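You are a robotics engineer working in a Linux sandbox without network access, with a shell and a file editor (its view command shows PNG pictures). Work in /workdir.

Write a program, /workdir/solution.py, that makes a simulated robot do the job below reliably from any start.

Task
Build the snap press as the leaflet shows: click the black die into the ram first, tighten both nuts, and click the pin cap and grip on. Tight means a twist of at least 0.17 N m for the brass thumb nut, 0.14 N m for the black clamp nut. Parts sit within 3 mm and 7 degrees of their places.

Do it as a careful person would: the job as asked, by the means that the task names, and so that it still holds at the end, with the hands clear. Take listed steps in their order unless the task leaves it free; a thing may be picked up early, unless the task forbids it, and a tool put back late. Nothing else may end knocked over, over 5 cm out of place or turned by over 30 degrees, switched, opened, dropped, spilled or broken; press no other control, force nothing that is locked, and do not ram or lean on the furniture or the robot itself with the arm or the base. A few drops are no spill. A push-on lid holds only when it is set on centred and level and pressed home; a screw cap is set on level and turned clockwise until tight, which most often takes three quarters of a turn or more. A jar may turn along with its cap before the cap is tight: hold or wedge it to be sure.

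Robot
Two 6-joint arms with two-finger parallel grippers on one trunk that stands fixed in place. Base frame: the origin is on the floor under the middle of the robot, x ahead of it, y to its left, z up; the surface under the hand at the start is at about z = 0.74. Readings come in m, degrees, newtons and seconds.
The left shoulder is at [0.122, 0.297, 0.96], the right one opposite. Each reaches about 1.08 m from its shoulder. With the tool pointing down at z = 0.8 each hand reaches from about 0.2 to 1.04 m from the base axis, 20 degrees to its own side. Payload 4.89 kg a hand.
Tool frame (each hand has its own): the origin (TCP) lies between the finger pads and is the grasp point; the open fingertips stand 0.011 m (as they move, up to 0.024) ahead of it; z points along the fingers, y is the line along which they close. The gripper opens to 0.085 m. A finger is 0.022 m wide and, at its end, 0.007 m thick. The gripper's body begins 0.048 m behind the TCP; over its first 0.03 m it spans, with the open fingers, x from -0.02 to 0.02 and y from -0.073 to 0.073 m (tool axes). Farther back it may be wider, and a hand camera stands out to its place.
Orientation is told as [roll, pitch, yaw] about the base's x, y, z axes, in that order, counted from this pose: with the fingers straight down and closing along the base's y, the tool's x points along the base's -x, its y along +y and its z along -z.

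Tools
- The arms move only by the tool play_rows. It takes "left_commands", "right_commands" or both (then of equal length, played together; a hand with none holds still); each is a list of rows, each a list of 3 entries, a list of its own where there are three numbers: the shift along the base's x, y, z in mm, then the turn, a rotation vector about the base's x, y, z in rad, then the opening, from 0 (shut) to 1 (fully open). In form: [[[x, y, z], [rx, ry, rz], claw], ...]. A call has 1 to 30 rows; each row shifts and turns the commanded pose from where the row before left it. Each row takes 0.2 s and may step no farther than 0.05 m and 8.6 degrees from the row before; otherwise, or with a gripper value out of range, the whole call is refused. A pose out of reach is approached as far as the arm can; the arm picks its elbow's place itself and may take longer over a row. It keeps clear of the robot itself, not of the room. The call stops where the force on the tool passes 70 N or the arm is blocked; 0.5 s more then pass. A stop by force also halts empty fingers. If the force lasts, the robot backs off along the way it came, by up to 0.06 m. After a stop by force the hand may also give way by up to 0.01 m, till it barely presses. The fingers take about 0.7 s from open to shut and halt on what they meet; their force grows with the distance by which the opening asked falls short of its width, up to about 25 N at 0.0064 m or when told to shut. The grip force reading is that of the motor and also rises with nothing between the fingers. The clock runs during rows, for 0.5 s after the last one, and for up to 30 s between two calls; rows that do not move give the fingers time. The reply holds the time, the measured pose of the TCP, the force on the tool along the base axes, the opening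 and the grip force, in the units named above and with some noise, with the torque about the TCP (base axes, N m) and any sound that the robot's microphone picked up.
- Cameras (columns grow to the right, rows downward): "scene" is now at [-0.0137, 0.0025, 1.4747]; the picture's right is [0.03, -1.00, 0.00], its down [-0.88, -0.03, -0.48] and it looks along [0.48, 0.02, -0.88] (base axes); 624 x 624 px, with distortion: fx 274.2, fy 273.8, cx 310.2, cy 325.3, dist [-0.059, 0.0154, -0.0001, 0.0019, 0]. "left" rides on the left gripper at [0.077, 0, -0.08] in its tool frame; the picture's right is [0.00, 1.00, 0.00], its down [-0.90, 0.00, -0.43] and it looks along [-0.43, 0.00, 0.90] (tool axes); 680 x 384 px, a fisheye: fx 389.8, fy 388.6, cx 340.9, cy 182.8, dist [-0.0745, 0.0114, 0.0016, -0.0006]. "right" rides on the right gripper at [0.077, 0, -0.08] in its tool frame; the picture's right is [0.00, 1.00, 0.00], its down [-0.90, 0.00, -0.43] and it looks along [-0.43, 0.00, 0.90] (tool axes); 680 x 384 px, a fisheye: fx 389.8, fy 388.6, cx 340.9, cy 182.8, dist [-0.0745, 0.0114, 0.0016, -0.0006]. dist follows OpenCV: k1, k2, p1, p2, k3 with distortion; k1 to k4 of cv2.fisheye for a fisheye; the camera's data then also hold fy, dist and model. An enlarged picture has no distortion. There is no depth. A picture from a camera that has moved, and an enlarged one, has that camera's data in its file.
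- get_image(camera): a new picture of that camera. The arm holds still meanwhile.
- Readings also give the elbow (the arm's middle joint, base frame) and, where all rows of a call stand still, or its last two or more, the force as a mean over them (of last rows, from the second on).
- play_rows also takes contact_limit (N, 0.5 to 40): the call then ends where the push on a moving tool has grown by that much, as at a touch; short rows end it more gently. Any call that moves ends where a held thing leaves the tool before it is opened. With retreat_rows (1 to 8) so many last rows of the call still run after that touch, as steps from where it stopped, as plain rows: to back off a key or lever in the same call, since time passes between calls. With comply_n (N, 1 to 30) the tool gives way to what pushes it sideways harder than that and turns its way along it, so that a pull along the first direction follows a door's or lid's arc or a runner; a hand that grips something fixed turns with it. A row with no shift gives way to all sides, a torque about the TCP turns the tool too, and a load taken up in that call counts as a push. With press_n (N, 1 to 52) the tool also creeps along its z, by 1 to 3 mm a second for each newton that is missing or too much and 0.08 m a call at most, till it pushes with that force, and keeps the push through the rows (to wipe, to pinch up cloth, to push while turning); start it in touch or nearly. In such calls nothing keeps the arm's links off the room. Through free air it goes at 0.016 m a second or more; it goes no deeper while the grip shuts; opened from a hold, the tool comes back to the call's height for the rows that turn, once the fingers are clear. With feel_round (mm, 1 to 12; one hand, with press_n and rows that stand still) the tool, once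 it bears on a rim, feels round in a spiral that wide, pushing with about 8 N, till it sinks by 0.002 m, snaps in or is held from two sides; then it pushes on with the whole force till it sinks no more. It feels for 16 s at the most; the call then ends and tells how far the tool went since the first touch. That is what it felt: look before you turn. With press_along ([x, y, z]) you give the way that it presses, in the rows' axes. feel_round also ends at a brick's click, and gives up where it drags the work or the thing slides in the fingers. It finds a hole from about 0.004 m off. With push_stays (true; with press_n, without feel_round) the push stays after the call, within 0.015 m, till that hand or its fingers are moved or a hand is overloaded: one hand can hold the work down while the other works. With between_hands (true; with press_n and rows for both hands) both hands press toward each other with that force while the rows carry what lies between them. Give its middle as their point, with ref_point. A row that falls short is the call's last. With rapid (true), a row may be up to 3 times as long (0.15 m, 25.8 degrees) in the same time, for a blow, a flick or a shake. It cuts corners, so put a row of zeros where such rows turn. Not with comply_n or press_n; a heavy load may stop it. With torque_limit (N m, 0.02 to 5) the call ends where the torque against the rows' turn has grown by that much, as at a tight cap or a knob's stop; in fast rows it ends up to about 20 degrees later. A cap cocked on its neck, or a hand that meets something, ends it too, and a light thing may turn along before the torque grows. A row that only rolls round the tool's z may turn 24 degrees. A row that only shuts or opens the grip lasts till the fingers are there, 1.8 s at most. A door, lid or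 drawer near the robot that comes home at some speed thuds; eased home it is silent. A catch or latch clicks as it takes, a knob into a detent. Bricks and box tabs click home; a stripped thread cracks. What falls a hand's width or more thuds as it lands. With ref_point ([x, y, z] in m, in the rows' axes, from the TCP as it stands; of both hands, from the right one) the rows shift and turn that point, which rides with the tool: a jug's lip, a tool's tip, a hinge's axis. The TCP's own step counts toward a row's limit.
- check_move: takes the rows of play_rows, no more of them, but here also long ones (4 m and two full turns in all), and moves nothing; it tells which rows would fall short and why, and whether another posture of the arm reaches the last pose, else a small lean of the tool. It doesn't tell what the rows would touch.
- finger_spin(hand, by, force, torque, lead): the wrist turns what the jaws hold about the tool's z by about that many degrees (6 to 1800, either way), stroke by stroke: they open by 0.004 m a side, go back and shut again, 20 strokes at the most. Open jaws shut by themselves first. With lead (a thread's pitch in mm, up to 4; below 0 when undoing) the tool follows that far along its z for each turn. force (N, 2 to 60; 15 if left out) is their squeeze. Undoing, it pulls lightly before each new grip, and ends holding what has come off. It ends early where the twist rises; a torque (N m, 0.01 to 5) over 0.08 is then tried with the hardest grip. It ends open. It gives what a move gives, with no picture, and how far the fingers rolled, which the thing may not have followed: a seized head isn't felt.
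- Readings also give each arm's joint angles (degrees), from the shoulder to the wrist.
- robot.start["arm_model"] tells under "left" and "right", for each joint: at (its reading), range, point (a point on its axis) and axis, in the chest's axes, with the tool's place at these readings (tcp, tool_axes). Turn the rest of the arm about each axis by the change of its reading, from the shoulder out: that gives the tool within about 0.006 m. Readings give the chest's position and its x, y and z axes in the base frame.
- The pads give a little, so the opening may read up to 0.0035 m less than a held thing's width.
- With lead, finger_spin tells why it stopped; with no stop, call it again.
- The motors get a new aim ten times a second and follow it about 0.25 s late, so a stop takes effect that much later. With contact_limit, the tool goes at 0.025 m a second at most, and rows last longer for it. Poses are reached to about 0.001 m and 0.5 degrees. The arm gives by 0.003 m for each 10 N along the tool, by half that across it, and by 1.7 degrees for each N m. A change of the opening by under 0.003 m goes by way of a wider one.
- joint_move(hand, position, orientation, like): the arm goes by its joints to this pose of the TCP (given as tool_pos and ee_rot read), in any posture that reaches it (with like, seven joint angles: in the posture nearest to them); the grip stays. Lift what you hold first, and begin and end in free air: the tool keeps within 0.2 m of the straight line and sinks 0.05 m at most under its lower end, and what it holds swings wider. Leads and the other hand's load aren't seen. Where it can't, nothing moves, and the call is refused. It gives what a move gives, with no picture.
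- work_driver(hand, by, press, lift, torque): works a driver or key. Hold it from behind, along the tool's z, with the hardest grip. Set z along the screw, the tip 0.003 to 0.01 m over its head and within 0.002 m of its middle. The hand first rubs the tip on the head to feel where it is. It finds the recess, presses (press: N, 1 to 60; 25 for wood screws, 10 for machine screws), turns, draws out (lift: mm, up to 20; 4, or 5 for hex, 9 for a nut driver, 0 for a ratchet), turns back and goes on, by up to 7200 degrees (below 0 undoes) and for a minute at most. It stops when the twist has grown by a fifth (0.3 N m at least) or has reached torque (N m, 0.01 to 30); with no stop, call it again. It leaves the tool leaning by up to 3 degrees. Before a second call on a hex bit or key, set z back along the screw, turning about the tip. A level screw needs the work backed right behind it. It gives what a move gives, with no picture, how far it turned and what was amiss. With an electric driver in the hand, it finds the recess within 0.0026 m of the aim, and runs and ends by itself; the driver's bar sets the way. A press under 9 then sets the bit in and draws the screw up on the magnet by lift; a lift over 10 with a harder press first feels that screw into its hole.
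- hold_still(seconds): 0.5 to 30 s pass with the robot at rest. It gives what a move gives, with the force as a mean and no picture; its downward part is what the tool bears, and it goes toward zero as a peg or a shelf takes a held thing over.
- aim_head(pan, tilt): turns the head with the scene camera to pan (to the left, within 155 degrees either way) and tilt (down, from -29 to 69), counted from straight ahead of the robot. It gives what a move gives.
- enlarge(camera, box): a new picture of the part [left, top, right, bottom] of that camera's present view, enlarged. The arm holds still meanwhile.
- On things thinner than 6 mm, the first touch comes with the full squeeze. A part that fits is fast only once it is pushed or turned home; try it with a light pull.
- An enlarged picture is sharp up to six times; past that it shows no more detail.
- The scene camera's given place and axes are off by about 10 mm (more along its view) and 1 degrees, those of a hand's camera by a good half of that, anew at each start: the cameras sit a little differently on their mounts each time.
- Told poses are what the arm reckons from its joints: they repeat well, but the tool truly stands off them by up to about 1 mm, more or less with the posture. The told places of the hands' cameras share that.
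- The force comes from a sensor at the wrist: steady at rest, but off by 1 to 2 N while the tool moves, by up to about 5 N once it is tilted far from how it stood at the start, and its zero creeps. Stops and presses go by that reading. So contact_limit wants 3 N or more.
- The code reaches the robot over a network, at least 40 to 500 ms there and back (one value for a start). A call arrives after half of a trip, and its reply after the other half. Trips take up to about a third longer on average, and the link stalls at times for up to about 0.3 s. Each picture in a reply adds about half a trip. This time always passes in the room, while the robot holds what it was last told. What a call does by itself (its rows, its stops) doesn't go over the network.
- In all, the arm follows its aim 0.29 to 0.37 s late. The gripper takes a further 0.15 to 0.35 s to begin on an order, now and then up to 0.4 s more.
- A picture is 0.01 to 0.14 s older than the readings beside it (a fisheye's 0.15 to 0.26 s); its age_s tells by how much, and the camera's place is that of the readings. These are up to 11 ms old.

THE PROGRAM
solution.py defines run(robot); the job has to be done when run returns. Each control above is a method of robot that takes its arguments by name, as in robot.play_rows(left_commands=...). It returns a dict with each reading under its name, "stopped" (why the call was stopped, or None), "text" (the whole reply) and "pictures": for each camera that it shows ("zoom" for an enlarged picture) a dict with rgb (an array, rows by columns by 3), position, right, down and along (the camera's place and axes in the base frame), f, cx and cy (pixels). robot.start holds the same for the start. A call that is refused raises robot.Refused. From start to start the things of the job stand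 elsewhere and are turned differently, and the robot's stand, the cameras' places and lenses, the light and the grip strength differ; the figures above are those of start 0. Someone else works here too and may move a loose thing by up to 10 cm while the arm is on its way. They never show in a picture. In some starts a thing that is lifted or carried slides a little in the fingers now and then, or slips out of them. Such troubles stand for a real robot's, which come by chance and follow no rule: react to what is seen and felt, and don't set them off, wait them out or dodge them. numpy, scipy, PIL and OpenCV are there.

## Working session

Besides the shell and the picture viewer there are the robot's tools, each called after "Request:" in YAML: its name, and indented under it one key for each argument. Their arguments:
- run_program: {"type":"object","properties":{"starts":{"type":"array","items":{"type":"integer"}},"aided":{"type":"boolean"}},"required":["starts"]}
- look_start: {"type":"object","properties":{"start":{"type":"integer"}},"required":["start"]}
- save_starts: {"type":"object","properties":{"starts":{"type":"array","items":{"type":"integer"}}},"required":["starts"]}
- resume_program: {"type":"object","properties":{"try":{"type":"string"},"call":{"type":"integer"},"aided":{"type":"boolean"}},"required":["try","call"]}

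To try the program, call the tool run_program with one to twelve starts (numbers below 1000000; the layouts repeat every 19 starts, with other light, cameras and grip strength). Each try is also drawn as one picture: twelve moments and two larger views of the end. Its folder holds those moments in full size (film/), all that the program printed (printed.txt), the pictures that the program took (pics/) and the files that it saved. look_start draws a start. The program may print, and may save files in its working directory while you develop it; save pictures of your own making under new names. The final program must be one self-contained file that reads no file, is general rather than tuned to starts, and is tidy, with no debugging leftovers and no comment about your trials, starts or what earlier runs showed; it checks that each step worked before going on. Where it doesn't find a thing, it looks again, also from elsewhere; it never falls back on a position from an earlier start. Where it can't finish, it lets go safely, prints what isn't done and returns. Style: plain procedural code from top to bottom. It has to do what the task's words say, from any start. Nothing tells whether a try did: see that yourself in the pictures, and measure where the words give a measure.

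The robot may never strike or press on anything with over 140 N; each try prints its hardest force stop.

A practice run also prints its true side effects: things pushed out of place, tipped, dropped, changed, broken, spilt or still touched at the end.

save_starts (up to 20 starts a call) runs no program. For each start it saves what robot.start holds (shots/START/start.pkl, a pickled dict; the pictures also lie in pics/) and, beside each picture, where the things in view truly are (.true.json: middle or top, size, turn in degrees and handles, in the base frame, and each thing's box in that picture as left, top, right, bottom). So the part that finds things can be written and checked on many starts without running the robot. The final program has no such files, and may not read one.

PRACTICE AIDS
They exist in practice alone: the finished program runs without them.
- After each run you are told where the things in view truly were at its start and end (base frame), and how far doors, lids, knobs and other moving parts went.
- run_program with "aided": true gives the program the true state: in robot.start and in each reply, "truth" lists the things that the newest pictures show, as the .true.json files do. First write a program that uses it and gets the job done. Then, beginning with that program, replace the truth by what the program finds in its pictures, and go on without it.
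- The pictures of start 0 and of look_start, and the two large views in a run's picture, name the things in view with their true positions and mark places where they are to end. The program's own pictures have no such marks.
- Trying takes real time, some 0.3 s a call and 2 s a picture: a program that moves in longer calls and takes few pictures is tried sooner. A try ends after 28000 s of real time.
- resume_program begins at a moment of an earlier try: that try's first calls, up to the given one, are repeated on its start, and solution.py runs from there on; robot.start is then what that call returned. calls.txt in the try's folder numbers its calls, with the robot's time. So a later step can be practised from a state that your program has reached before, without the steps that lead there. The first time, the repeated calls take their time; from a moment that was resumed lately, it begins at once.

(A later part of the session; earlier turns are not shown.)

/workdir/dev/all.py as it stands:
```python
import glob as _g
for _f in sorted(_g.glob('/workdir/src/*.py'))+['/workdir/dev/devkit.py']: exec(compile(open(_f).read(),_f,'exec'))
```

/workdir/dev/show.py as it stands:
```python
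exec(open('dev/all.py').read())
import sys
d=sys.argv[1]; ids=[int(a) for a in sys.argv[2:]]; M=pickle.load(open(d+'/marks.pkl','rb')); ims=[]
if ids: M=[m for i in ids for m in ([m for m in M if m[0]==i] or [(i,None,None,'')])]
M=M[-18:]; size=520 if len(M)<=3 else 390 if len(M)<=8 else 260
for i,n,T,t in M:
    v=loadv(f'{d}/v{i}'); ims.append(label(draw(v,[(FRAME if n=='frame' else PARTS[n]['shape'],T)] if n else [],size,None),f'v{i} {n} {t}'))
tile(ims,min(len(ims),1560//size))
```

```bash
cd /workdir; dev/brief.sh runs/047_start*
```

```text
=== runs/047_start10
 [51 114s] loose ram v17 l 1.09 moved 6.5 [ 5.93 0.81 -0.02] at [ 58.23 440.89 4.76] tilt 94.7
 [86 177s] play_rows left {} at [-174.03 357.44 114.68] F [ 0.1 -0.2 0.5] M [ 0.08 0.04 -0.03] op 6.3 {'stopped': 'stopped in row 9 (left hand): the held thing left ', 'heard': 'thud'}
LOST black die 6.3
 [86 177s] SEEK ['black die']
 [96 183s] sought {'black die': ([-139.0, 338.0, 8.0], 90, 1.02)}
 [167 332s] loose edge guide v46 l 1.04 moved 7.6 [ 4.58 2.66 -2.65] at [-88.5 450.71 -3.62] tilt 8.4
LOST thumb nut 18.0
 [222 432s] push short 11.3 calls 4 aside [ 0. -0.35 -0. ] load [-0.65 -0.62 5.86]
 [296 701s] pinch ('thumb nut', 0.35700000000000004) 0.363 n=18
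 [312 736s] in hand head v61 l 1.02 mid [-22.45 -0.69 66.04] d [ 1.95 -0.3 4.38] [0.22 3.93 0.04] op 27.3 Fz -3.3 tool [ 0.17 -0.1 0.05]
 [348 807s] push short 11.2 calls 3 aside [ 0.62 0.39 -0. ] load [-0.74 -0.36 5.23]
 [415 1005s] pinch ('clamp nut', 0.29400000000000004) 0.326 n=17
 [462 1106s] loose ram with die v78 l 1.08 moved 6.8 [-2.88 4.55 -1.84] at [ 37.58 193.43 13.51] tilt 94.1
times [105, 172, 45, 47, 277, 57, 56, 192, 55, 44, 124, 279, 81, 53]
=== runs/047_start12
LOST black die 5.3
 [59 117s] SEEK ['black die']
TROUBLE 61 the left hand stopped on its way: stopped in row 1 (left hand): the held thing left the tool; the commanded pose is now the measured one
 [63 124s] SEEK ['black die']
 [71 124s] sought {'black die': ([83.0, 354.0, 8.0], 90, 0.99)}
 [82 154s] play_rows left {} at [ 79.65 430.13 131.92] F [ 2.4 -0.7 -2.9] M [-0.5 0.05 -0.31] op 6.5 {'stopped': 'stopped in row 25 (left hand): the held thing left', 'heard': 'thud'}
LOST black die 6.5
 [82 154s] SEEK ['black die']
 [92 160s] sought {'black die': ([101.0, 443.0, -1.0], 90, 1.01)}
 [149 274s] loose edge guide v47 l 1.24 moved 8.3 [ 0.5 -1.25 -3.87] at [-203.41 38.18 -4.38] tilt 6.2
 [196 348s] push short 11.4 calls 4 aside [ 0.02 0.38 -0. ] load [-0.91 -0.13 6.67]
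 [270 619s] pinch ('thumb nut', 0.35700000000000004) 0.365 n=16
 [328 720s] push short 10.8 calls 5 aside [-0.04 0.07 -0. ] load [-1.1 -0.38 6.3 ]
 [394 897s] pinch ('clamp nut', 0.29400000000000004) 0.300 n=17
LOST spring 13.899999999999999
 [454 1002s] loose ram with die v80 l 1.12 moved 6.4 [ 2.39 -4.12 -1.74] at [ 44.73 183.39 13.78] tilt 94.2
 [465 1019s] play_rows left {} at [ 45.4 181.8 242.32] F [ 1.2 1.5 -1.8] M [-0.23 0.13 0.08] op 17.3 {'stopped': 'stopped in row 10 (left hand): the held thing left', 'heard': 'thud'}
LOST ram with die 17.3
 [465 1019s] SEEK ['ram with die']
 [475 1025s] sought {'ram with die': ([34.0, 201.0, 14.0], 94, 1.05)}
LOST cap 10.8
 [540 1164s] SEEK ['cap']
TROUBLE 542 the right hand stopped on its way: stopped in row 1 (right hand): the held thing left the tool; the commanded pose is now the measured one
 [545 1174s] SEEK ['cap']
 [553 1174s] sought {'cap': ([8.0, 167.0, 0.0], 0, 1.13)}
LOST cap 10.3
 [621 1300s] loose cap v123 l 1.33 moved 10.1 [-9.87 -1.92 -0.02] at [ -2.96 165.36 0.04] tilt 0.0
times [94, 110, 52, 52, 266, 46, 54, 177, 47, 58, 134, 192, 71, 56]
=== runs/047_start13
 [151 266s] push short 11.5 calls 4 aside [0.55 0.09 0. ] load [-0.75 -0.35 5.41]
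 [221 509s] pinch ('thumb nut', 0.35700000000000004) 0.402 n=18
 [279 606s] push short 11.3 calls 4 aside [0.46 0.06 0. ] load [-0.58 -0.2 5.11]
 [317 735s] confirm clamp nut v48 s 0.70 n 218 [ 49.53 1.49 111.73] off seat [-0.49 1.44 1.73] tilt 0.4 yaw 54.8
 [345 784s] pinch ('clamp nut', 0.29400000000000004) 0.390 n=18
 [618 1263s] confirm grip v96 s 0.89 n 210 [-139.3 0.41 150.93] off seat [-2.44 0.57 0.81] tilt 0.9 yaw -176.9
times [88, 50, 42, 54, 227, 49, 50, 176, 49, 45, 104, 220, 63, 47]
=== runs/047_start14
 [150 310s] push short 12.1 calls 4 aside [ 0.18 0.06 -0. ] load [-0.97 -0.27 5.97]
 [192 508s] confirm thumb nut v36 s 0.81 n 178 [ -7. -41.43 22.91] off seat [-0.01 0.64 1.91] tilt 0.4 yaw 15.5
 [221 567s] pinch ('thumb nut', 0.35700000000000004) 0.395 n=19
 [237 607s] play_rows right {} at [ 51.89 171.3 225.07] F [ 0.2 -0.5 -0.2] M [ 0.06 0.01 -0.02] op 18.3 {'stopped': 'stopped in row 16 (right hand): the held thing lef', 'heard': 'thud'}
LOST head 18.3
 [237 607s] SEEK ['head']
 [248 615s] sought {'head': ([83.0, 187.0, 0.0], 0, 1.11)}
 [299 719s] push short 10.6 calls 5 aside [ 0.27 0.83 -0. ] load [-0.94 -0.62 7.13]
 [338 860s] confirm clamp nut v58 s 0.65 n 215 [ 50.91 2.08 111.4 ] off seat [0.93 2.07 1.4 ] tilt 0.2 yaw 54.6
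 [362 912s] pinch ('clamp nut', 0.29400000000000004) 0.294 n=14
 [568 1344s] push short 36.4 calls 5 aside [0.32 0. 0.43] load [-0.22 -8.55 0.27]
 [577 1359s] push short 36.0 calls 5 aside [2.32 0.01 0.53] load [-0.56 -8.98 0.1 ]
times [102, 47, 58, 57, 246, 59, 105, 188, 51, 47, 135, 291, 85, 52]
=== runs/047_start15
 [174 365s] push short 11.2 calls 4 aside [ 0.31 0.04 -0. ] load [-1.05 -0.7 5.23]
 [248 641s] pinch ('thumb nut', 0.35700000000000004) 0.359 n=16
 [300 745s] push short 11.1 calls 5 aside [ 0.21 0.03 -0. ] load [-0.26 0.17 6.44]
 [366 935s] pinch ('clamp nut', 0.29400000000000004) 0.315 n=17
 [620 1438s] confirm cap v97 s 0.93 n 106 [-12.71 15.78 156.07] off seat [0.7 2.87 0.73] tilt 0.5 yaw -65.3
times [103, 87, 66, 59, 273, 54, 58, 184, 52, 46, 121, 265, 72, 55]
=== runs/047_start17
 [68 121s] confirm black die v21 s 0.90 n 87 [-71.85 238.08 65.06] off seat [-1.08 -1.02 2.02] tilt 0.3 yaw -15.3
 [148 255s] push short 11.2 calls 4 aside [-0.38 -0.2 0. ] load [-0.87 0.23 5.26]
 [222 505s] pinch ('thumb nut', 0.35700000000000004) 0.359 n=17
 [279 597s] push short 11.4 calls 5 aside [ 0.44 0.25 -0. ] load [-0.37 -1.23 6.86]
 [344 764s] pinch ('clamp nut', 0.29400000000000004) 0.361 n=17
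 [430 956s] loose pin v63 l 0.78 moved 1.3 [-1.04 -0.75 0.08] at [ -31.11 -176.75 18.11] tilt 90.0
 [451 983s] loose pin v67 l 0.70 moved 13.5 [-1.97 -9.65 -0.12] at [ 13.16 -359.48 3.44] tilt 80.3
 [509 1091s] loose pin v80 l 1.06 moved 7.7 [0.58 5.5 0.12] at [ 12.98 -359.04 3.56] tilt 80.3
times [88, 34, 37, 56, 246, 45, 50, 162, 47, 37, 117, 206, 63, 52]
=== runs/047_start4
 [47 94s] SEEK ['head']
 [109 205s] sought {'head': ([-40.0, 438.0, -0.0], 1, 0.73)}
 [168 305s] loose edge guide v45 l 1.14 moved 11.9 [ 6.92 0.85 -3.93] at [135.24 314.06 -3.66] tilt 8.8
 [219 384s] push short 11.4 calls 4 aside [0.12 0.39 0. ] load [-0.22 -0.63 5.04]
 [290 624s] pinch ('thumb nut', 0.35700000000000004) 0.358 n=16
 [298 646s] loose head v57 l 0.82 moved 8.5 [ 0.7 -0.84 -2.72] at [-37.77 437.64 0.97] tilt 3.9
 [441 823s] push short 11.4 calls 4 aside [0.54 0.4 0. ] load [-0.16 0.18 5.18]
 [479 954s] confirm clamp nut v89 s 0.67 n 218 [ 51.16 -2.34 111.05] off seat [ 1.13 -2.47 1.05] tilt 0.9 yaw 54.4
 [507 1003s] pinch ('clamp nut', 0.29400000000000004) 0.359 n=18
 [513 1025s] loose spring v90 l 1.14 moved 7.8 [-0.14 0.94 -0.03] at [118.66 135.31 2.68] tilt 90.0
 [669 1354s] loose lever v116 l 0.96 moved 10.7 [0.69 0.68 4.62] at [ 67.14 200.79 17.67] tilt 4.8
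 [676 1372s] loose lever v117 l 1.14 moved 11.0 [-1.37 1.33 -4.81] at [ 66.02 202.1 7.86] tilt 0.0
times [206, 46, 48, 44, 235, 46, 158, 172, 49, 63, 140, 247, 69, 45]
=== runs/047_start5
 [57 113s] in hand black die v18 l 0.88 mid [ 4.55 -0.13 19.07] d [ 4.46 -0.13 -0.36] [-0.01 -3.37 -0.01] op 14.7 Fz -0.5 tool [0.01 0.16 0.19]
TROUBLE 85 the right hand stopped on its way: None
 [85 152s] ASIDE black die
 [87 157s] play_rows right {} at [-117.35 -84.98 136.67] F [0.6 0.6 0.4] M [-0.05 0.08 0.01] op 5.1 {'stopped': 'stopped in row 16 (right hand): the held thing lef', 'heard': 'thud'}
LOST black die 5.1000000000000005
 [87 157s] SEEK ['black die']
 [97 163s] sought {'black die': ([-104.0, 35.0, 2.0], 39, 0.9)}
 [133 248s] loose brass die v36 l 1.04 moved 99.0 [-75.77 33.57 -7.94] at [ -72.32 -102.41 24.03] tilt 179.9
LOST brass die 15.7
 [144 296s] SEEK ['brass die']
 [154 302s] sought {'brass die': ([-107.0, -144.0, 24.0], 180, 1.21)}
 [274 569s] push short 11.8 calls 4 aside [0.67 0.16 0. ] load [-1.01 0.22 5.09]
 [349 830s] pinch ('thumb nut', 0.35700000000000004) 0.386 n=17
 [369 868s] in hand head v74 l 0.83 mid [-10.48 0.72 70.27] d [0.99 0.22 2.88] [-0.11 3.15 -0.19] op 27.2 Fz -3.9 tool [ 0.02 0.11 -0.12]
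 [402 924s] push short 9.2 calls 3 aside [ 0.25 -0.23 -0. ] load [-0.04 -0.16 5.03]
 [412 941s] push short 6.0 calls 6 aside [1.22 0.6 0. ] load [-0.96 0.09 7.02]
 [423 957s] confirm clamp nut v81 s 0.62 n 215 [ 50.57 0.69 116.92] off seat [0.53 0.59 6.92] tilt 0.7 yaw 50.6
TROUBLE 423 the clamp nut does not sit in its place
 [490 1150s] pinch ('clamp nut', 0.29400000000000004) 0.296 n=15
LOST ram with die 6.4
 [524 1213s] SEEK ['ram with die']
 [534 1220s] sought {'ram with die': ([-71.0, 336.0, 14.0], 94, 0.99)}
 [668 1485s] NOWAY right [ -96.66 -137.66 99.55] [-0.09 0. -1. ]
times [93, 128, 268, 39, 254, 49, 56, 217, 47, 37, 100, 237, 64, 51]
=== runs/047_start8
 [58 128s] in hand black die v18 l 0.63 mid [-0.59 -0.04 19.22] d [-0.73 -0.04 -0.39] [-0. 0.07 0. ] op 14.7 Fz -1.0 tool [-0.45 -0.35 -0.1 ]
 [61 132s] in hand black die v19 l 0.66 mid [ 3.68 -0.02 13.35] d [ 4.27 0.02 -5.87] [-0.01 -7.67 -0. ] op 14.7 Fz -0.6 tool [-0.51 -0.26 0.2 ]
 [72 147s] push short 5.0 calls 8 aside [ 0.43 -0.55 -0. ] load [-0.48 1.82 12.39]
 [84 164s] push short 4.5 calls 8 aside [-2.07 0.35 0.01] load [-0.86 1.52 12.29]
 [95 180s] push short 4.5 calls 7 aside [0.03 1.85 0. ] load [-1.82 1.28 11.77]
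 [105 194s] push short 4.1 calls 7 aside [ 2.03 0.65 -0. ] load [-1.41 1.37 11.57]
 [110 200s] confirm black die v21 s 0.93 n 86 [-162.23 111.7 66.59] off seat [ 0.28 -0.1 3.45] tilt 0.2 yaw -45.1
 [137 244s] loose edge guide v27 l 1.15 moved 6.9 [ 5.21 -4. -0.2 ] at [ 86.81 349.25 -0.08] tilt 0.0
 [161 279s] confirm edge guide v32 s 0.79 n 342 [-8.56 0.62 16.14] off seat [-1.63 0.58 1.08] tilt 1.1 yaw -0.7
 [188 326s] push short 11.1 calls 4 aside [ 0.23 -0.16 -0. ] load [-0.29 -0.26 5.49]
 [260 566s] pinch ('thumb nut', 0.35700000000000004) 0.362 n=16
 [267 587s] loose head v39 l 1.16 moved 6.1 [ 5.61 1.68 -0.15] at [-138.48 164.13 -0.01] tilt 0.1
 [315 657s] push short 10.6 calls 5 aside [ 0.64 0.29 -0. ] load [-1.55 -0.19 6.81]
 [358 788s] confirm clamp nut v50 s 0.70 n 215 [ 52.65 -0.89 109.69] off seat [ 2.54 -0.95 -0.31] tilt 1.0 yaw 54.5
 [381 831s] pinch ('clamp nut', 0.29400000000000004) 0.308 n=13
 [388 847s] loose spring v51 l 1.13 moved 6.7 [ 6.66 0.75 -0. ] at [-75.43 263.97 -0.6 ] tilt 0.0
 [538 1129s] loose lever v77 l 0.99 moved 166.8 [-11.57 6.86 -0.2 ] at [-57.98 208.4 7.98] tilt 0.0
 [559 1168s] in hand lever v82 l 0.81 mid [25.31 -1.38 53.55] d [-5.93 -0.38 23.08] [ 0.17 -40.17 -0.27] op 12.0 Fz -2.3 tool [-0.04 0.65 -0.18]
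TROUBLE 576 the lever's hole does not come in line with the cheeks
 [577 1202s] ASIDE lever
 [581 1211s] in hand lever v87 l 0.78 mid [26.37 -1.31 45.26] d [ -0.21 -1.38 -10.97] [-0.24 7.36 -0.34] op 12.0 Fz -1.8 tool [ 0.33 -0.6 0.37]
 [595 1230s] loose lever v88 l 0.96 moved 167.9 [ 12.05 -7.9 -14.72] at [-38.39 305.92 8.21] tilt 3.1
 [670 1358s] sight head v103 s 0.40 n 228 d seat [-2.54 0.65 -0.01] [-0. -0.01 0.11]
 [707 1406s] confirm pin v106 s 0.77 n 73 [-11.91 24.07 154.66] off seat [ 2.13 -0.05 -0.38] tilt 0.5 yaw -101.3
times [98, 103, 38, 42, 240, 47, 54, 167, 43, 46, 110, 350, 69, 51]
=== runs/047_start9
 [47 105s] SEEK ['edge guide']
 [61 127s] sought {'edge guide': ([-190.0, 377.0, -2.0], 7, 1.23)}
 [194 372s] push short 11.3 calls 4 aside [ 0.31 -0.11 0. ] load [-0.72 -0.57 5.11]
 [266 631s] pinch ('thumb nut', 0.35700000000000004) 0.362 n=18
 [317 738s] push short 11.0 calls 5 aside [ 0.17 0.05 -0. ] load [-1.14 0. 7.04]
 [381 924s] pinch ('clamp nut', 0.29400000000000004) 0.295 n=17
times [128, 78, 37, 84, 250, 55, 58, 182, 53, 45, 147, 237, 76, 107]
```

```bash
cd /workdir; echo ---5; awk '/\[5[0-9] /,/\[100 /' runs/047_start5/log.txt | cut -c1-230 | head -50; echo; awk '/\[39[0-9] /,/\[44[0-9] /' runs/047_start5/log.txt | cut -c1-250 | head -40
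```

```text
---5
  [51 105s] loose black die v17 l 1.17 moved 0.2 [0.13 0.09 0.04] at [-94.81 -92.03   0.04] tilt 0.0
  [57 113s] in hand black die v18 l 0.88 mid [ 4.55 -0.13 19.07] d [ 4.46 -0.13 -0.36] [-0.01 -3.37 -0.01] op 14.7 Fz -0.5 tool [0.01 0.16 0.19]
  [57 113s] vantage black die [0. 0. 0.] tool z [-0.04 -0.04 -1.  ] x [-0.74 -0.67  0.06]
  [60 118s] in hand black die v19 l 0.86 mid [ 4.53 -0.08 19.  ] d [-0.02  0.05 -0.07] [-0.02 -0.01 -0.  ] op 14.7 Fz -0.4 tool [-0.59  0.34  0.07]
  [61 118s] loose ram v20 l 1.10 moved 0.8 [-0.73  0.04  0.02] at [-88.69 258.14   0.05] tilt 0.0
  [66 128s] play_rows right {'contact_limit': 10} at [-85.21 261.5   96.47] F [ 0.05 -0.73 14.39] M [ 0.01  0.04 -0.01] op 14.7 {}
  [66 128s] push short -0.8 calls 1 aside [-0.61 -0.5   0.  ] load [ 0.9  -1.46  3.05]
  [68 131s] slid black die True off [-0.14 -0.62 -0.81] origin [-88.81 257.52  62.24] load [-0.49 -1.12  0.43]
  [83 150s] vantage black die [0. 0. 0.] tool z [-0.04 -0.04 -1.  ] x [-0.74 -0.67  0.06]
TROUBLE 85 the right hand stopped on its way: None
Traceback (most recent call last):
  File "solution.py", line 2272, in attempt
    try: action(); return True
         ~~~~~~^^
  File "solution.py", line 1967, in click_die
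    hand = install("black die", click_in)
  File "solution.py", line 1793, in install
    if not carry(hand, look):
           ~~~~~^^^^^^^^^^^^
  File "solution.py", line 1579, in carry
    arrived = get_to(hand, W)
  File "solution.py", line 2261, in get_to
    r=_get_to(h,g)
  File "solution.py", line 809, in get_to
    if travel(hand, goal) or (edge_away(hand) and travel(hand, goal)) or any(travel(hand, T) and travel(hand, goal) for T in detours):
       ~~~~~~^^^^^^^^^^^^
  File "solution.py", line 788, in travel
    raise RuntimeError(f"the {hand} hand stopped on its way: {reply['stopped']}")
RuntimeError: the right hand stopped on its way: None
  [85 152s] ASIDE black die
  [87 157s] play_rows right {} at [-117.35  -84.98  136.67] F [0.6 0.6 0.4] M [-0.05  0.08  0.01] op 5.1 {'stopped': 'stopped in row 16 (right hand): the held thing lef', 'heard': 'thud'}
LOST black die 5.1000000000000005
  [87 157s] SEEK ['black die']
  [97 163s] sought {'black die': ([-104.0, 35.0, 2.0], 39, 0.9)}
  [97 163s] plan black die (5.1, [('left', 24), ('left', 15)]) 26.4s
  [101 196s] loose black die v29 l 1.11 moved 0.3 [ 0.16  0.08 -0.07] at [-103.58   35.22    1.56] tilt 38.0
  [107 203s] in hand black die v30 l 1.02 mid [-5.87  0.72 19.66] d [-0.01  0.72 -0.02] [-0.   -0.56 -0.  ] op 14.7 Fz -0.5 tool [0.16 0.19 0.02]
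  [107 203s] vantage black die [0. 0. 0.] tool z [ 0.24 -0.08 -0.97] x [-0.92  0.29 -0.25]
  [110 208s] in hand black die v31 l 1.18 mid [-5.86  0.79 19.59] d [ 0.01  0.07 -0.07] [-0.1  -0.1   0.02] op 14.7 Fz -0.1 tool [-0.23 -0.11 -0.13]
  [111 208s] loose ram v32 l 1.06 moved 1.3 [ 1.33 -0.05 -0.06] at [-87.35 258.11  -0.  ] tilt 0.0
  [114 214s] play_rows left {'contact_limit': 10} at [-97.21 260.47  96.07] F [-1.09  2.21  7.13] M [-0.2  -0.01 -0.04] op 14.7 {'heard': 'snap'}
  [114 214s] push short 0.0 calls 1 aside [ 0.38  0.02 -0.  ] load [-1.13  1.12  7.03]
  [116 216s] slid black die True off [-0.08  0.18  0.1 ] origin [-87.43 258.25  63.1 ] load [0.82 0.41 0.77]
  [119 220s] confirm black die v33 s 0.92 n 87 [-87.27 258.34  63.34] off seat [0.1  0.25 0.34] tilt 0.1 yaw -14.8
  [120 221s] == 1 click the black die into the ram True
  [120 221s] plan brass die (1.5, [('right', 0), ('right', 0)]) 4.6s
  [125 239s] loose brass die v34 l 1.19 moved 0.6 [0.46 0.28 0.17] at [   3.53 -135.78    0.17] tilt 0.0
  [133 248s] loose brass die v36 l 1.04 moved 99.0 [-75.77  33.57  -7.94] at [ -72.32 -102.41   24.03] tilt 179.9
  [133 248s] plan brass die (14.8, [('right', 45), ('right', 45), ('right', 30), ('right', 60)]) 55.5s
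  [136 282s] loose brass die v37 l 1.29 moved 0.3 [-0.16 -0.25  0.05] at [ -72.49 -102.64   24.07] tilt 180.0

  [391 910s] in hand clamp nut v78 l 0.92 mid [-1.87  0.81 14.99] d [-1.98  0.26 -1.62] [ 0.06 -1.   -0.01] op 31.7 Fz 0.0 tool [-0.31  0.47 -0.16]
  [392 910s] sight frame v79 s 0.84 n 220 d seat [ 0.24  0.38 -0.01] [ 0.03 -0.    0.02]
  [395 913s] in hand clamp nut v80 l 0.88 mid [-1.81  1.07 14.64] d [ 0.06  0.26 -0.35] [ 0.02 -0.5  -0.  ] op 31.7 Fz 0.4 tool [-0.07  0.34 -0.01]
  [400 922s] play_rows right {'contact_limit': 5} at [ 54.45  -4.75 143.47] F [0.8 0.3 0.7] M [-0.02  0.06  0.02] op 31.7 {'stopped': 'stopped in row 13 (right hand): the force on the t'}
  [402 924s] push short 9.2 calls 3 aside [ 0.25 -0.23 -0.  ] load [-0.04 -0.16  5.03]
  [407 934s] play_rows right {'contact_limit': 5} at [ 51.54  -0.66 140.27] F [ 2.1  1.4 -1.1] M [-0.03  0.    0.04] op 31.7 {'stopped': 'stopped in row 10 (right hand): the force on the t'}
  [412 941s] push short 6.0 calls 6 aside [1.22 0.6  0.  ] load [-0.96  0.09  7.02]
  [414 944s] slid clamp nut True off [1.07 0.61 5.99] origin [ 51.31   1.   115.98] load [0.   0.4  0.62]
  [415 947s] play_rows right {'torque_limit': 0.09} at [ 51.54  -0.56 140.37] F [ 0.4 -0.2  0.3] M [0.01 0.06 0.01] op 38.4 {'stopped': 'stopped in row 9 (right hand): the torque grew by '}
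  [418 951s] play_rows right {'torque_limit': 0.09} at [ 51.54  -0.66 140.47] F [ 1.   0.1 -0.2] M [-0.06  0.12  0.03] op 31.7 {'stopped': 'stopped in row 3 (right hand): the torque grew by '}
  [423 957s] confirm clamp nut v81 s 0.62 n 215 [ 50.57   0.69 116.92] off seat [0.53 0.59 6.92] tilt 0.7 yaw 50.6
TROUBLE 423 the clamp nut does not sit in its place
Traceback (most recent call last):
  File "solution.py", line 2272, in attempt
    try: action(); return True
         ~~~~~~^^
  File "solution.py", line 2096, in <lambda>
    ("screw the clamp nut on", lambda: screw_on("clamp nut", 1.25)),
                                       ~~~~~~~~^^^^^^^^^^^^^^^^^^^
  File "solution.py", line 1899, in screw_on
    confirm(hand, name)
    ~~~~~~~^^^^^^^^^^^^
  File "solution.py", line 2225, in confirm
    try: _confirm(h,n)
         ~~~~~~~~^^^^^
  File "solution.py", line 1832, in confirm
    raise RuntimeError(f"the {name} does not sit in its place")
RuntimeError: the clamp nut does not sit in its place
  [428 972s] loose clamp nut v82 l 0.92 moved 0.3 [ 0.11 -0.15  0.26] at [ 50.69   0.55 117.19] tilt 0.7
  [457 1091s] play_rows right {'torque_limit': 0.09} at [ 51.04  -0.46 137.17] F [-0.1 -0.4  0.7] M [ 0.09  0.02 -0.08] op 32.0 {'stopped': 'stopped in row 10 (right hand): the torque grew by'}
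  [460 1097s] play_rows right {'torque_limit': 0.09} at [ 51.14  -0.46 137.37] F [ 0.6 -0.1  0.4] M [ 0.02  0.08 -0.08] op 32.0 {'stopped': 'stopped in row 3 (right hand): the torque grew by '}
  [465 1102s] confirm clamp nut v83 s 0.65 n 218 [ 50.6    0.14 110.25] off seat [0.45 0.04 0.24] tilt 1.1 yaw 54.4
  [466 1104s] == 7 screw the clamp nut on True
  [473 1123s] play_rows left {'contact_limit': 4} at [ 49.25  34.74 135.27] F [-0.3  3.5  4.5] M [ 0.16 -0.08  0.01] op 0.0 {}
  [475 1128s] play_rows right {'contact_limit': 4} at [ 51.43 -36.06 134.57] F [2.2 0.2 0.3] M [-0.26  0.27  0.24] op 0.0 {'stopped': 'stopped in row 10 (right hand): the force on the t'}
  [490 1150s] pinch ('clamp nut', 0.29400000000000004) 0.296 0,5/-2,5 4,9/-1,10 4,14/-2,14 5,19/-4,19 8,23/-1,22 10,26/-1,27 10,27/-0,28 10,28/2,27 11,30/2,29 11,30/2,30 12,30/4,28 13,31/4,30 14,31/5,30 2,8/3,10 1,-0/-1,-0
  [491 1151s] == 8 tighten the clamp nut True
  [491 1151s] plan spring (0.2, [('left', 0), ('left', 1)]) 0.3s
  [496 1164s] loose spring v84 l 1.20 moved 0.4 [-0.35 -0.02 -0.07] at [ 81.19 350.33  -0.66] tilt 0.0
  [502 1171s] in hand spring v85 l 1.23 mid [-0.35  0.66 19.84] d [-0.19  0.66  0.02] [ 0.12 -0.73  0.  ] op 23.2 Fz -0.2 tool [ 0.06  0.   -0.06]
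```

```bash
cd /workdir; awk '/\[5[0-9][0-9] /,/\[71[0-9] /' runs/047_start8/log.txt | grep -v "^    \|^  File" | cut -c1-220 | head -90; python3 dev/show.py runs/047_start8 18 19 76 77 81 82 85 86
```

```text
  [500 1062s] in hand cap v72 l 1.24 mid [-1.22 -1.3  19.19] d [-0.06 -0.24  0.03] [ 0.05 -0.56  0.  ] op 20.0 Fz 0.0 tool [ 0.16 -0.33  0.08]
  [511 1078s] loose cap v73 l 1.21 moved 0.9 [-0.87 -0.23  0.07] at [-12.87 294.8    0.1 ] tilt 0.0
  [511 1078s] plan cap (4.2, [('left', 45), ('left', 45)]) 0.2s
  [511 1078s] plan lever (4.9, [('right', 0), ('right', 0), ('left', 15), ('left', 16)]) 1.7s
  [517 1096s] loose lever v74 l 1.12 moved 2.2 [-0.58 -2.05 -0.29] at [  69.4  -112.05   21.54] tilt 0.5
  [523 1103s] in hand lever v75 l 1.11 mid [-1.65 -0.56 21.16] d [-0.34 -0.56  0.15] [-0.03 -0.13 -0.33] op 12.0 Fz -1.7 tool [ 0.52 -0.17 -0.24]
  [527 1113s] in hand lever v76 l 1.11 mid [-1.65 -0.34 21.17] d [0.   0.23 0.01] [-0.01 -0.01 -0.36] op 12.0 Fz -2.2 tool [-0.56  0.01 -0.23]
  [538 1129s] loose lever v77 l 0.99 moved 166.8 [-11.57   6.86  -0.2 ] at [-57.98 208.4    7.98] tilt 0.0
  [538 1129s] plan lever (2.7, [('left', 15), ('left', 16)]) 0.6s
  [545 1148s] loose lever v78 l 0.81 moved 3.9 [-3.33 -1.01  0.03] at [-61.56 207.04   8.01] tilt 0.0
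  [551 1156s] in hand lever v79 l 0.85 mid [31.11 -1.13 30.54] d [ 0.08 -1.13 -0.23] [-0.13  0.65 -0.29] op 12.0 Fz -1.6 tool [ 0.05 -0.34 -0.09]
  [551 1156s] vantage lever [ 70.08 -44.88  -0.14] tool z [ 0.27  0.   -0.96] x [0.96 0.   0.27]
  [555 1164s] in hand lever v80 l 0.85 mid [31.24 -1.01 30.48] d [ 0.12  0.12 -0.06] [0.02 0.31 0.06] op 12.0 Fz -2.1 tool [-0.46  0.7  -0.12]
  [556 1164s] sight head v81 s 0.76 n 263 d seat [-2.88  3.15  0.03] [-0.04 -0.03  0.33]
  [559 1168s] in hand lever v82 l 0.81 mid [25.31 -1.38 53.55] d [-5.93 -0.38 23.08] [  0.17 -40.17  -0.27] op 12.0 Fz -2.3 tool [-0.04  0.65 -0.18]
  [564 1178s] play_rows left {'contact_limit': 4} at [-155.93    1.55  167.73] F [ 0.1  1.  -2.9] M [-0.06 -0.01 -0.11] op 12.0 {}
  [565 1181s] play_rows left {'contact_limit': 8} at [-137.73    1.49  167.93] F [ 0.5  1.7 -2.9] M [-0.12  0.01 -0.19] op 12.0 {}
  [569 1188s]   fit head v83 [-49.65   1.55  73.16] d [ 1.46 -0.45 -0.18] [0.02 0.16 0.02]
  [569 1188s]   fit lever v83 [-12.58   1.47 159.4 ] d [ 1.79 -0.04 -0.18] [-0.    0.21 -0.02]
  [571 1191s]   fit head v84 [-46.98   0.68  72.95] d [ 2.69 -0.83 -0.2 ] [-0.06 -0.31  0.09]
  [571 1191s]   fit lever v84 [-12.54   0.83 159.71] d [0.74 0.03 4.51] [-0.   -0.95  0.  ]
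  [573 1194s]   fit head v85 [-46.69   0.3   73.03] d [ 0.29 -0.37  0.07] [-0.06 -0.35 -0.04]
  [573 1194s]   fit lever v85 [-10.77   0.46 152.  ] d [ 0.04 -0.03 -2.86] [-0.    0.66 -0.01]
  [575 1196s]   fit head v86 [-46.62   0.1   73.07] d [ 0.07 -0.2   0.04] [-0.01 -0.13 -0.03]
  [575 1196s]   fit lever v86 [ -9.93   0.25 152.18] d [ 0.32 -0.04 -2.81] [-0.    0.86 -0.01]
TROUBLE 576 the lever's hole does not come in line with the cheeks
Traceback (most recent call last):
RuntimeError: the lever's hole does not come in line with the cheeks
  [577 1202s] ASIDE lever
  [581 1211s] in hand lever v87 l 0.78 mid [26.37 -1.31 45.26] d [ -0.21  -1.38 -10.97] [-0.24  7.36 -0.34] op 12.0 Fz -1.8 tool [ 0.33 -0.6   0.37]
  [582 1213s] play_rows left {'contact_limit': 7} at [-64.73 322.68  43.23] F [-3.4  0.8 -1. ] M [-0.14 -0.51 -0.05] op 12.0 {'stopped': 'stopped in row 8 (left hand): the force on the too'}
  [595 1230s] loose lever v88 l 0.96 moved 167.9 [ 12.05  -7.9  -14.72] at [-38.39 305.92   8.21] tilt 3.1
  [599 1242s] plan pin (3.0, [('right', 5), ('right', 15)]) 0.6s
  [599 1242s] plan cap (4.6, [('left', 45), ('left', 45)]) 0.6s
  [599 1242s] plan lever (2.6, [('left', 15), ('left', 17)]) 0.4s
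  [602 1251s] loose lever v89 l 1.16 moved 4.1 [-1.14  1.07  1.83] at [-39.62 306.85   8.7 ] tilt 2.2
  [608 1258s] in hand lever v90 l 1.07 mid [-20.85  -0.67  30.06] d [-0.07 -0.67 -0.13] [-0.26  0.12 -0.84] op 12.0 Fz -2.1 tool [-0.06  0.06  0.27]
  [608 1258s] vantage lever [0. 0. 0.] tool z [ 0.29 -0.   -0.96] x [-0.96  0.   -0.29]
  [611 1264s] in hand lever v91 l 1.05 mid [-21.04  -0.59  30.27] d [-0.19  0.08  0.2 ] [-0.05 -0.27 -0.05] op 12.0 Fz -2.2 tool [ 0.17 -0.05  0.01]
  [612 1264s] sight head v92 s 0.70 n 45 d seat [-0.04  0.16 -0.  ] [-0.    0.    0.17]
  [617 1272s] play_rows left {'contact_limit': 4} at [-130.93    1.29  179.43] F [-4.6  0.5 -2.3] M [-0.06 -0.05 -0.03] op 12.0 {'stopped': 'stopped in row 5 (left hand): the force on the too'}
  [622 1280s] play_rows left {'contact_limit': 4} at [-123.22    1.98  179.73] F [-0.8  0.4 -2.4] M [-0.05 -0.06  0.01] op 12.0 {}
  [623 1283s] play_rows left {'contact_limit': 8} at [-105.53    1.23  180.13] F [-1.   0.7 -2.1] M [-0.09 -0.07  0.  ] op 12.0 {}
  [627 1289s]   fit head v93 [-46.57   0.03  73.13] d [ 0.1  -0.12  0.06] [ 0.03  0.   -0.02]
  [627 1289s]   fit lever v93 [ -9.13   0.24 157.5 ] d [ 2.65 -0.02 -1.8 ] [ 0.01 -0.84  0.02]
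  [629 1292s]   fit head v94 [-46.6   -0.1   73.29] d [-0.03 -0.13  0.17] [ 0.01 -0.06 -0.03]
  [629 1292s]   fit lever v94 [-10.74   0.13 155.66] d [0.04 0.01 0.7 ] [-0.01 -0.08 -0.02]
  [629 1292s] plan pin (3.0, [('right', 5), ('right', 15)]) 0.4s
  [632 1299s] loose pin v95 l 1.02 moved 1.1 [-0.44 -0.41  0.04] at [ -30.53 -339.36    3.48] tilt 80.3
  [638 1306s] in hand pin v96 l 1.10 mid [13.02 -0.55 21.19] d [ 0.43 -0.55  0.1 ] [ 0.04  0.18 -0.19] op 20.0 Fz -0.8 tool [-0.43  0.14  0.49]
  [638 1306s] vantage pin [44.21 70.5   0.  ] tool z [-0.    0.25 -0.97] x [-0.01  0.97  0.25]
  [641 1312s] in hand pin v97 l 1.17 mid [12.94 -0.47 21.22] d [-0.08  0.08  0.02] [-0.    0.27 -0.02] op 19.5 Fz -0.4 tool [-0.28  0.22  0.13]
  [642 1312s] sight head v98 s 0.71 n 209 d seat [-0.29 -0.87  0.  ] [ 0.01  0.01 -0.06]
  [645 1316s] in hand pin v99 l 1.00 mid [12.83 -0.41 21.32] d [-0.11  0.06  0.1 ] [-0.   -0.02 -0.02] op 19.5 Fz -0.7 tool [-0.16  0.28  0.04]
  [651 1331s] push short -1.5 calls 2 aside [-0.07 -0.    0.39] load [-0.38 -2.82  0.3 ]
  [653 1333s] slid pin True off [-0.39  1.39  0.23] origin [-11.69  24.85 155.55] load [ 0.01 -1.39 -1.69]
  [656 1338s] == 11 pin the lever to the head True
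  [656 1338s] plan cap (4.2, [('left', 45), ('left', 45)]) 0.2s
  [660 1344s] loose cap v100 l 1.16 moved 0.2 [-0.02  0.13 -0.05] at [-12.89 294.93   0.05] tilt 0.0
  [666 1352s] in hand cap v101 l 0.93 mid [-9.14 -0.98 18.08] d [-0.62 -0.98 -0.25] [-0.08  1.3  -0.08] op 20.0 Fz 1.3 tool [ 0.17 -0.11 -0.09]
  [666 1352s] vantage cap [45.    0.53 35.  ] tool z [ 0.01 -0.72 -0.69] x [-0.01  0.69 -0.72]
  [669 1358s] in hand cap v102 l 1.28 mid [-9.   -1.16 17.64] d [ 0.14 -0.18 -0.45] [-0.02 -0.64 -0.02] op 20.0 Fz 1.4 tool [-0.46  0.23  0.43]
  [670 1358s] sight head v103 s 0.40 n 228 d seat [-2.54  0.65 -0.01] [-0.   -0.01  0.11]
  [673 1361s] in hand cap v104 l 1.27 mid [-8.94 -1.14 17.45] d [ 0.06  0.02 -0.18] [ 0.04 -0.24  0.04] op 20.0 Fz 0.5 tool [-0.54  0.02  0.45]
  [678 1370s] play_rows left {'contact_limit': 10} at [-12.63  42.61 161.33] F [1.3 4.  1.1] M [-0.1   0.19 -0.07] op 20.0 {'stopped': 'stopped in row 12 (left hand): the force on the to'}
  [684 1378s] push short -0.4 calls 7 aside [0.6  0.01 0.74] load [-1.37 11.86  1.16]
  [687 1382s] slid cap True off [0.7  0.41 0.97] origin [-13.15  14.55 156.3 ] load [ 0.04  2.39 -2.46]
  [695 1391s] play_rows right {} at [-11.2  -32.42 173.33] F [-0.1 -9.2 -0.9] M [ 0.01 -0.01 -0.05] op 19.5 {'heard': 'snap'}
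  [706 1406s] confirm cap v105 s 0.91 n 116 [-13.17  15.42 156.15] off seat [0.65 1.28 1.04] tilt 1.4 yaw -101.4
  [707 1406s] confirm pin v106 s 0.77 n 73 [-11.91  24.07 154.66] off seat [ 2.13 -0.05 -0.38] tilt 0.5 yaw -101.3
  [708 1407s] == 12 click the cap on the pin True
  [708 1407s] plan grip (3.4, [('right', 60), ('right', 33)]) 0.2s
  [714 1423s] loose grip v107 l 1.23 moved 0.6 [-0.15  0.34 -0.06] at [-107.8  -150.79    0.01] tilt 0.2
```

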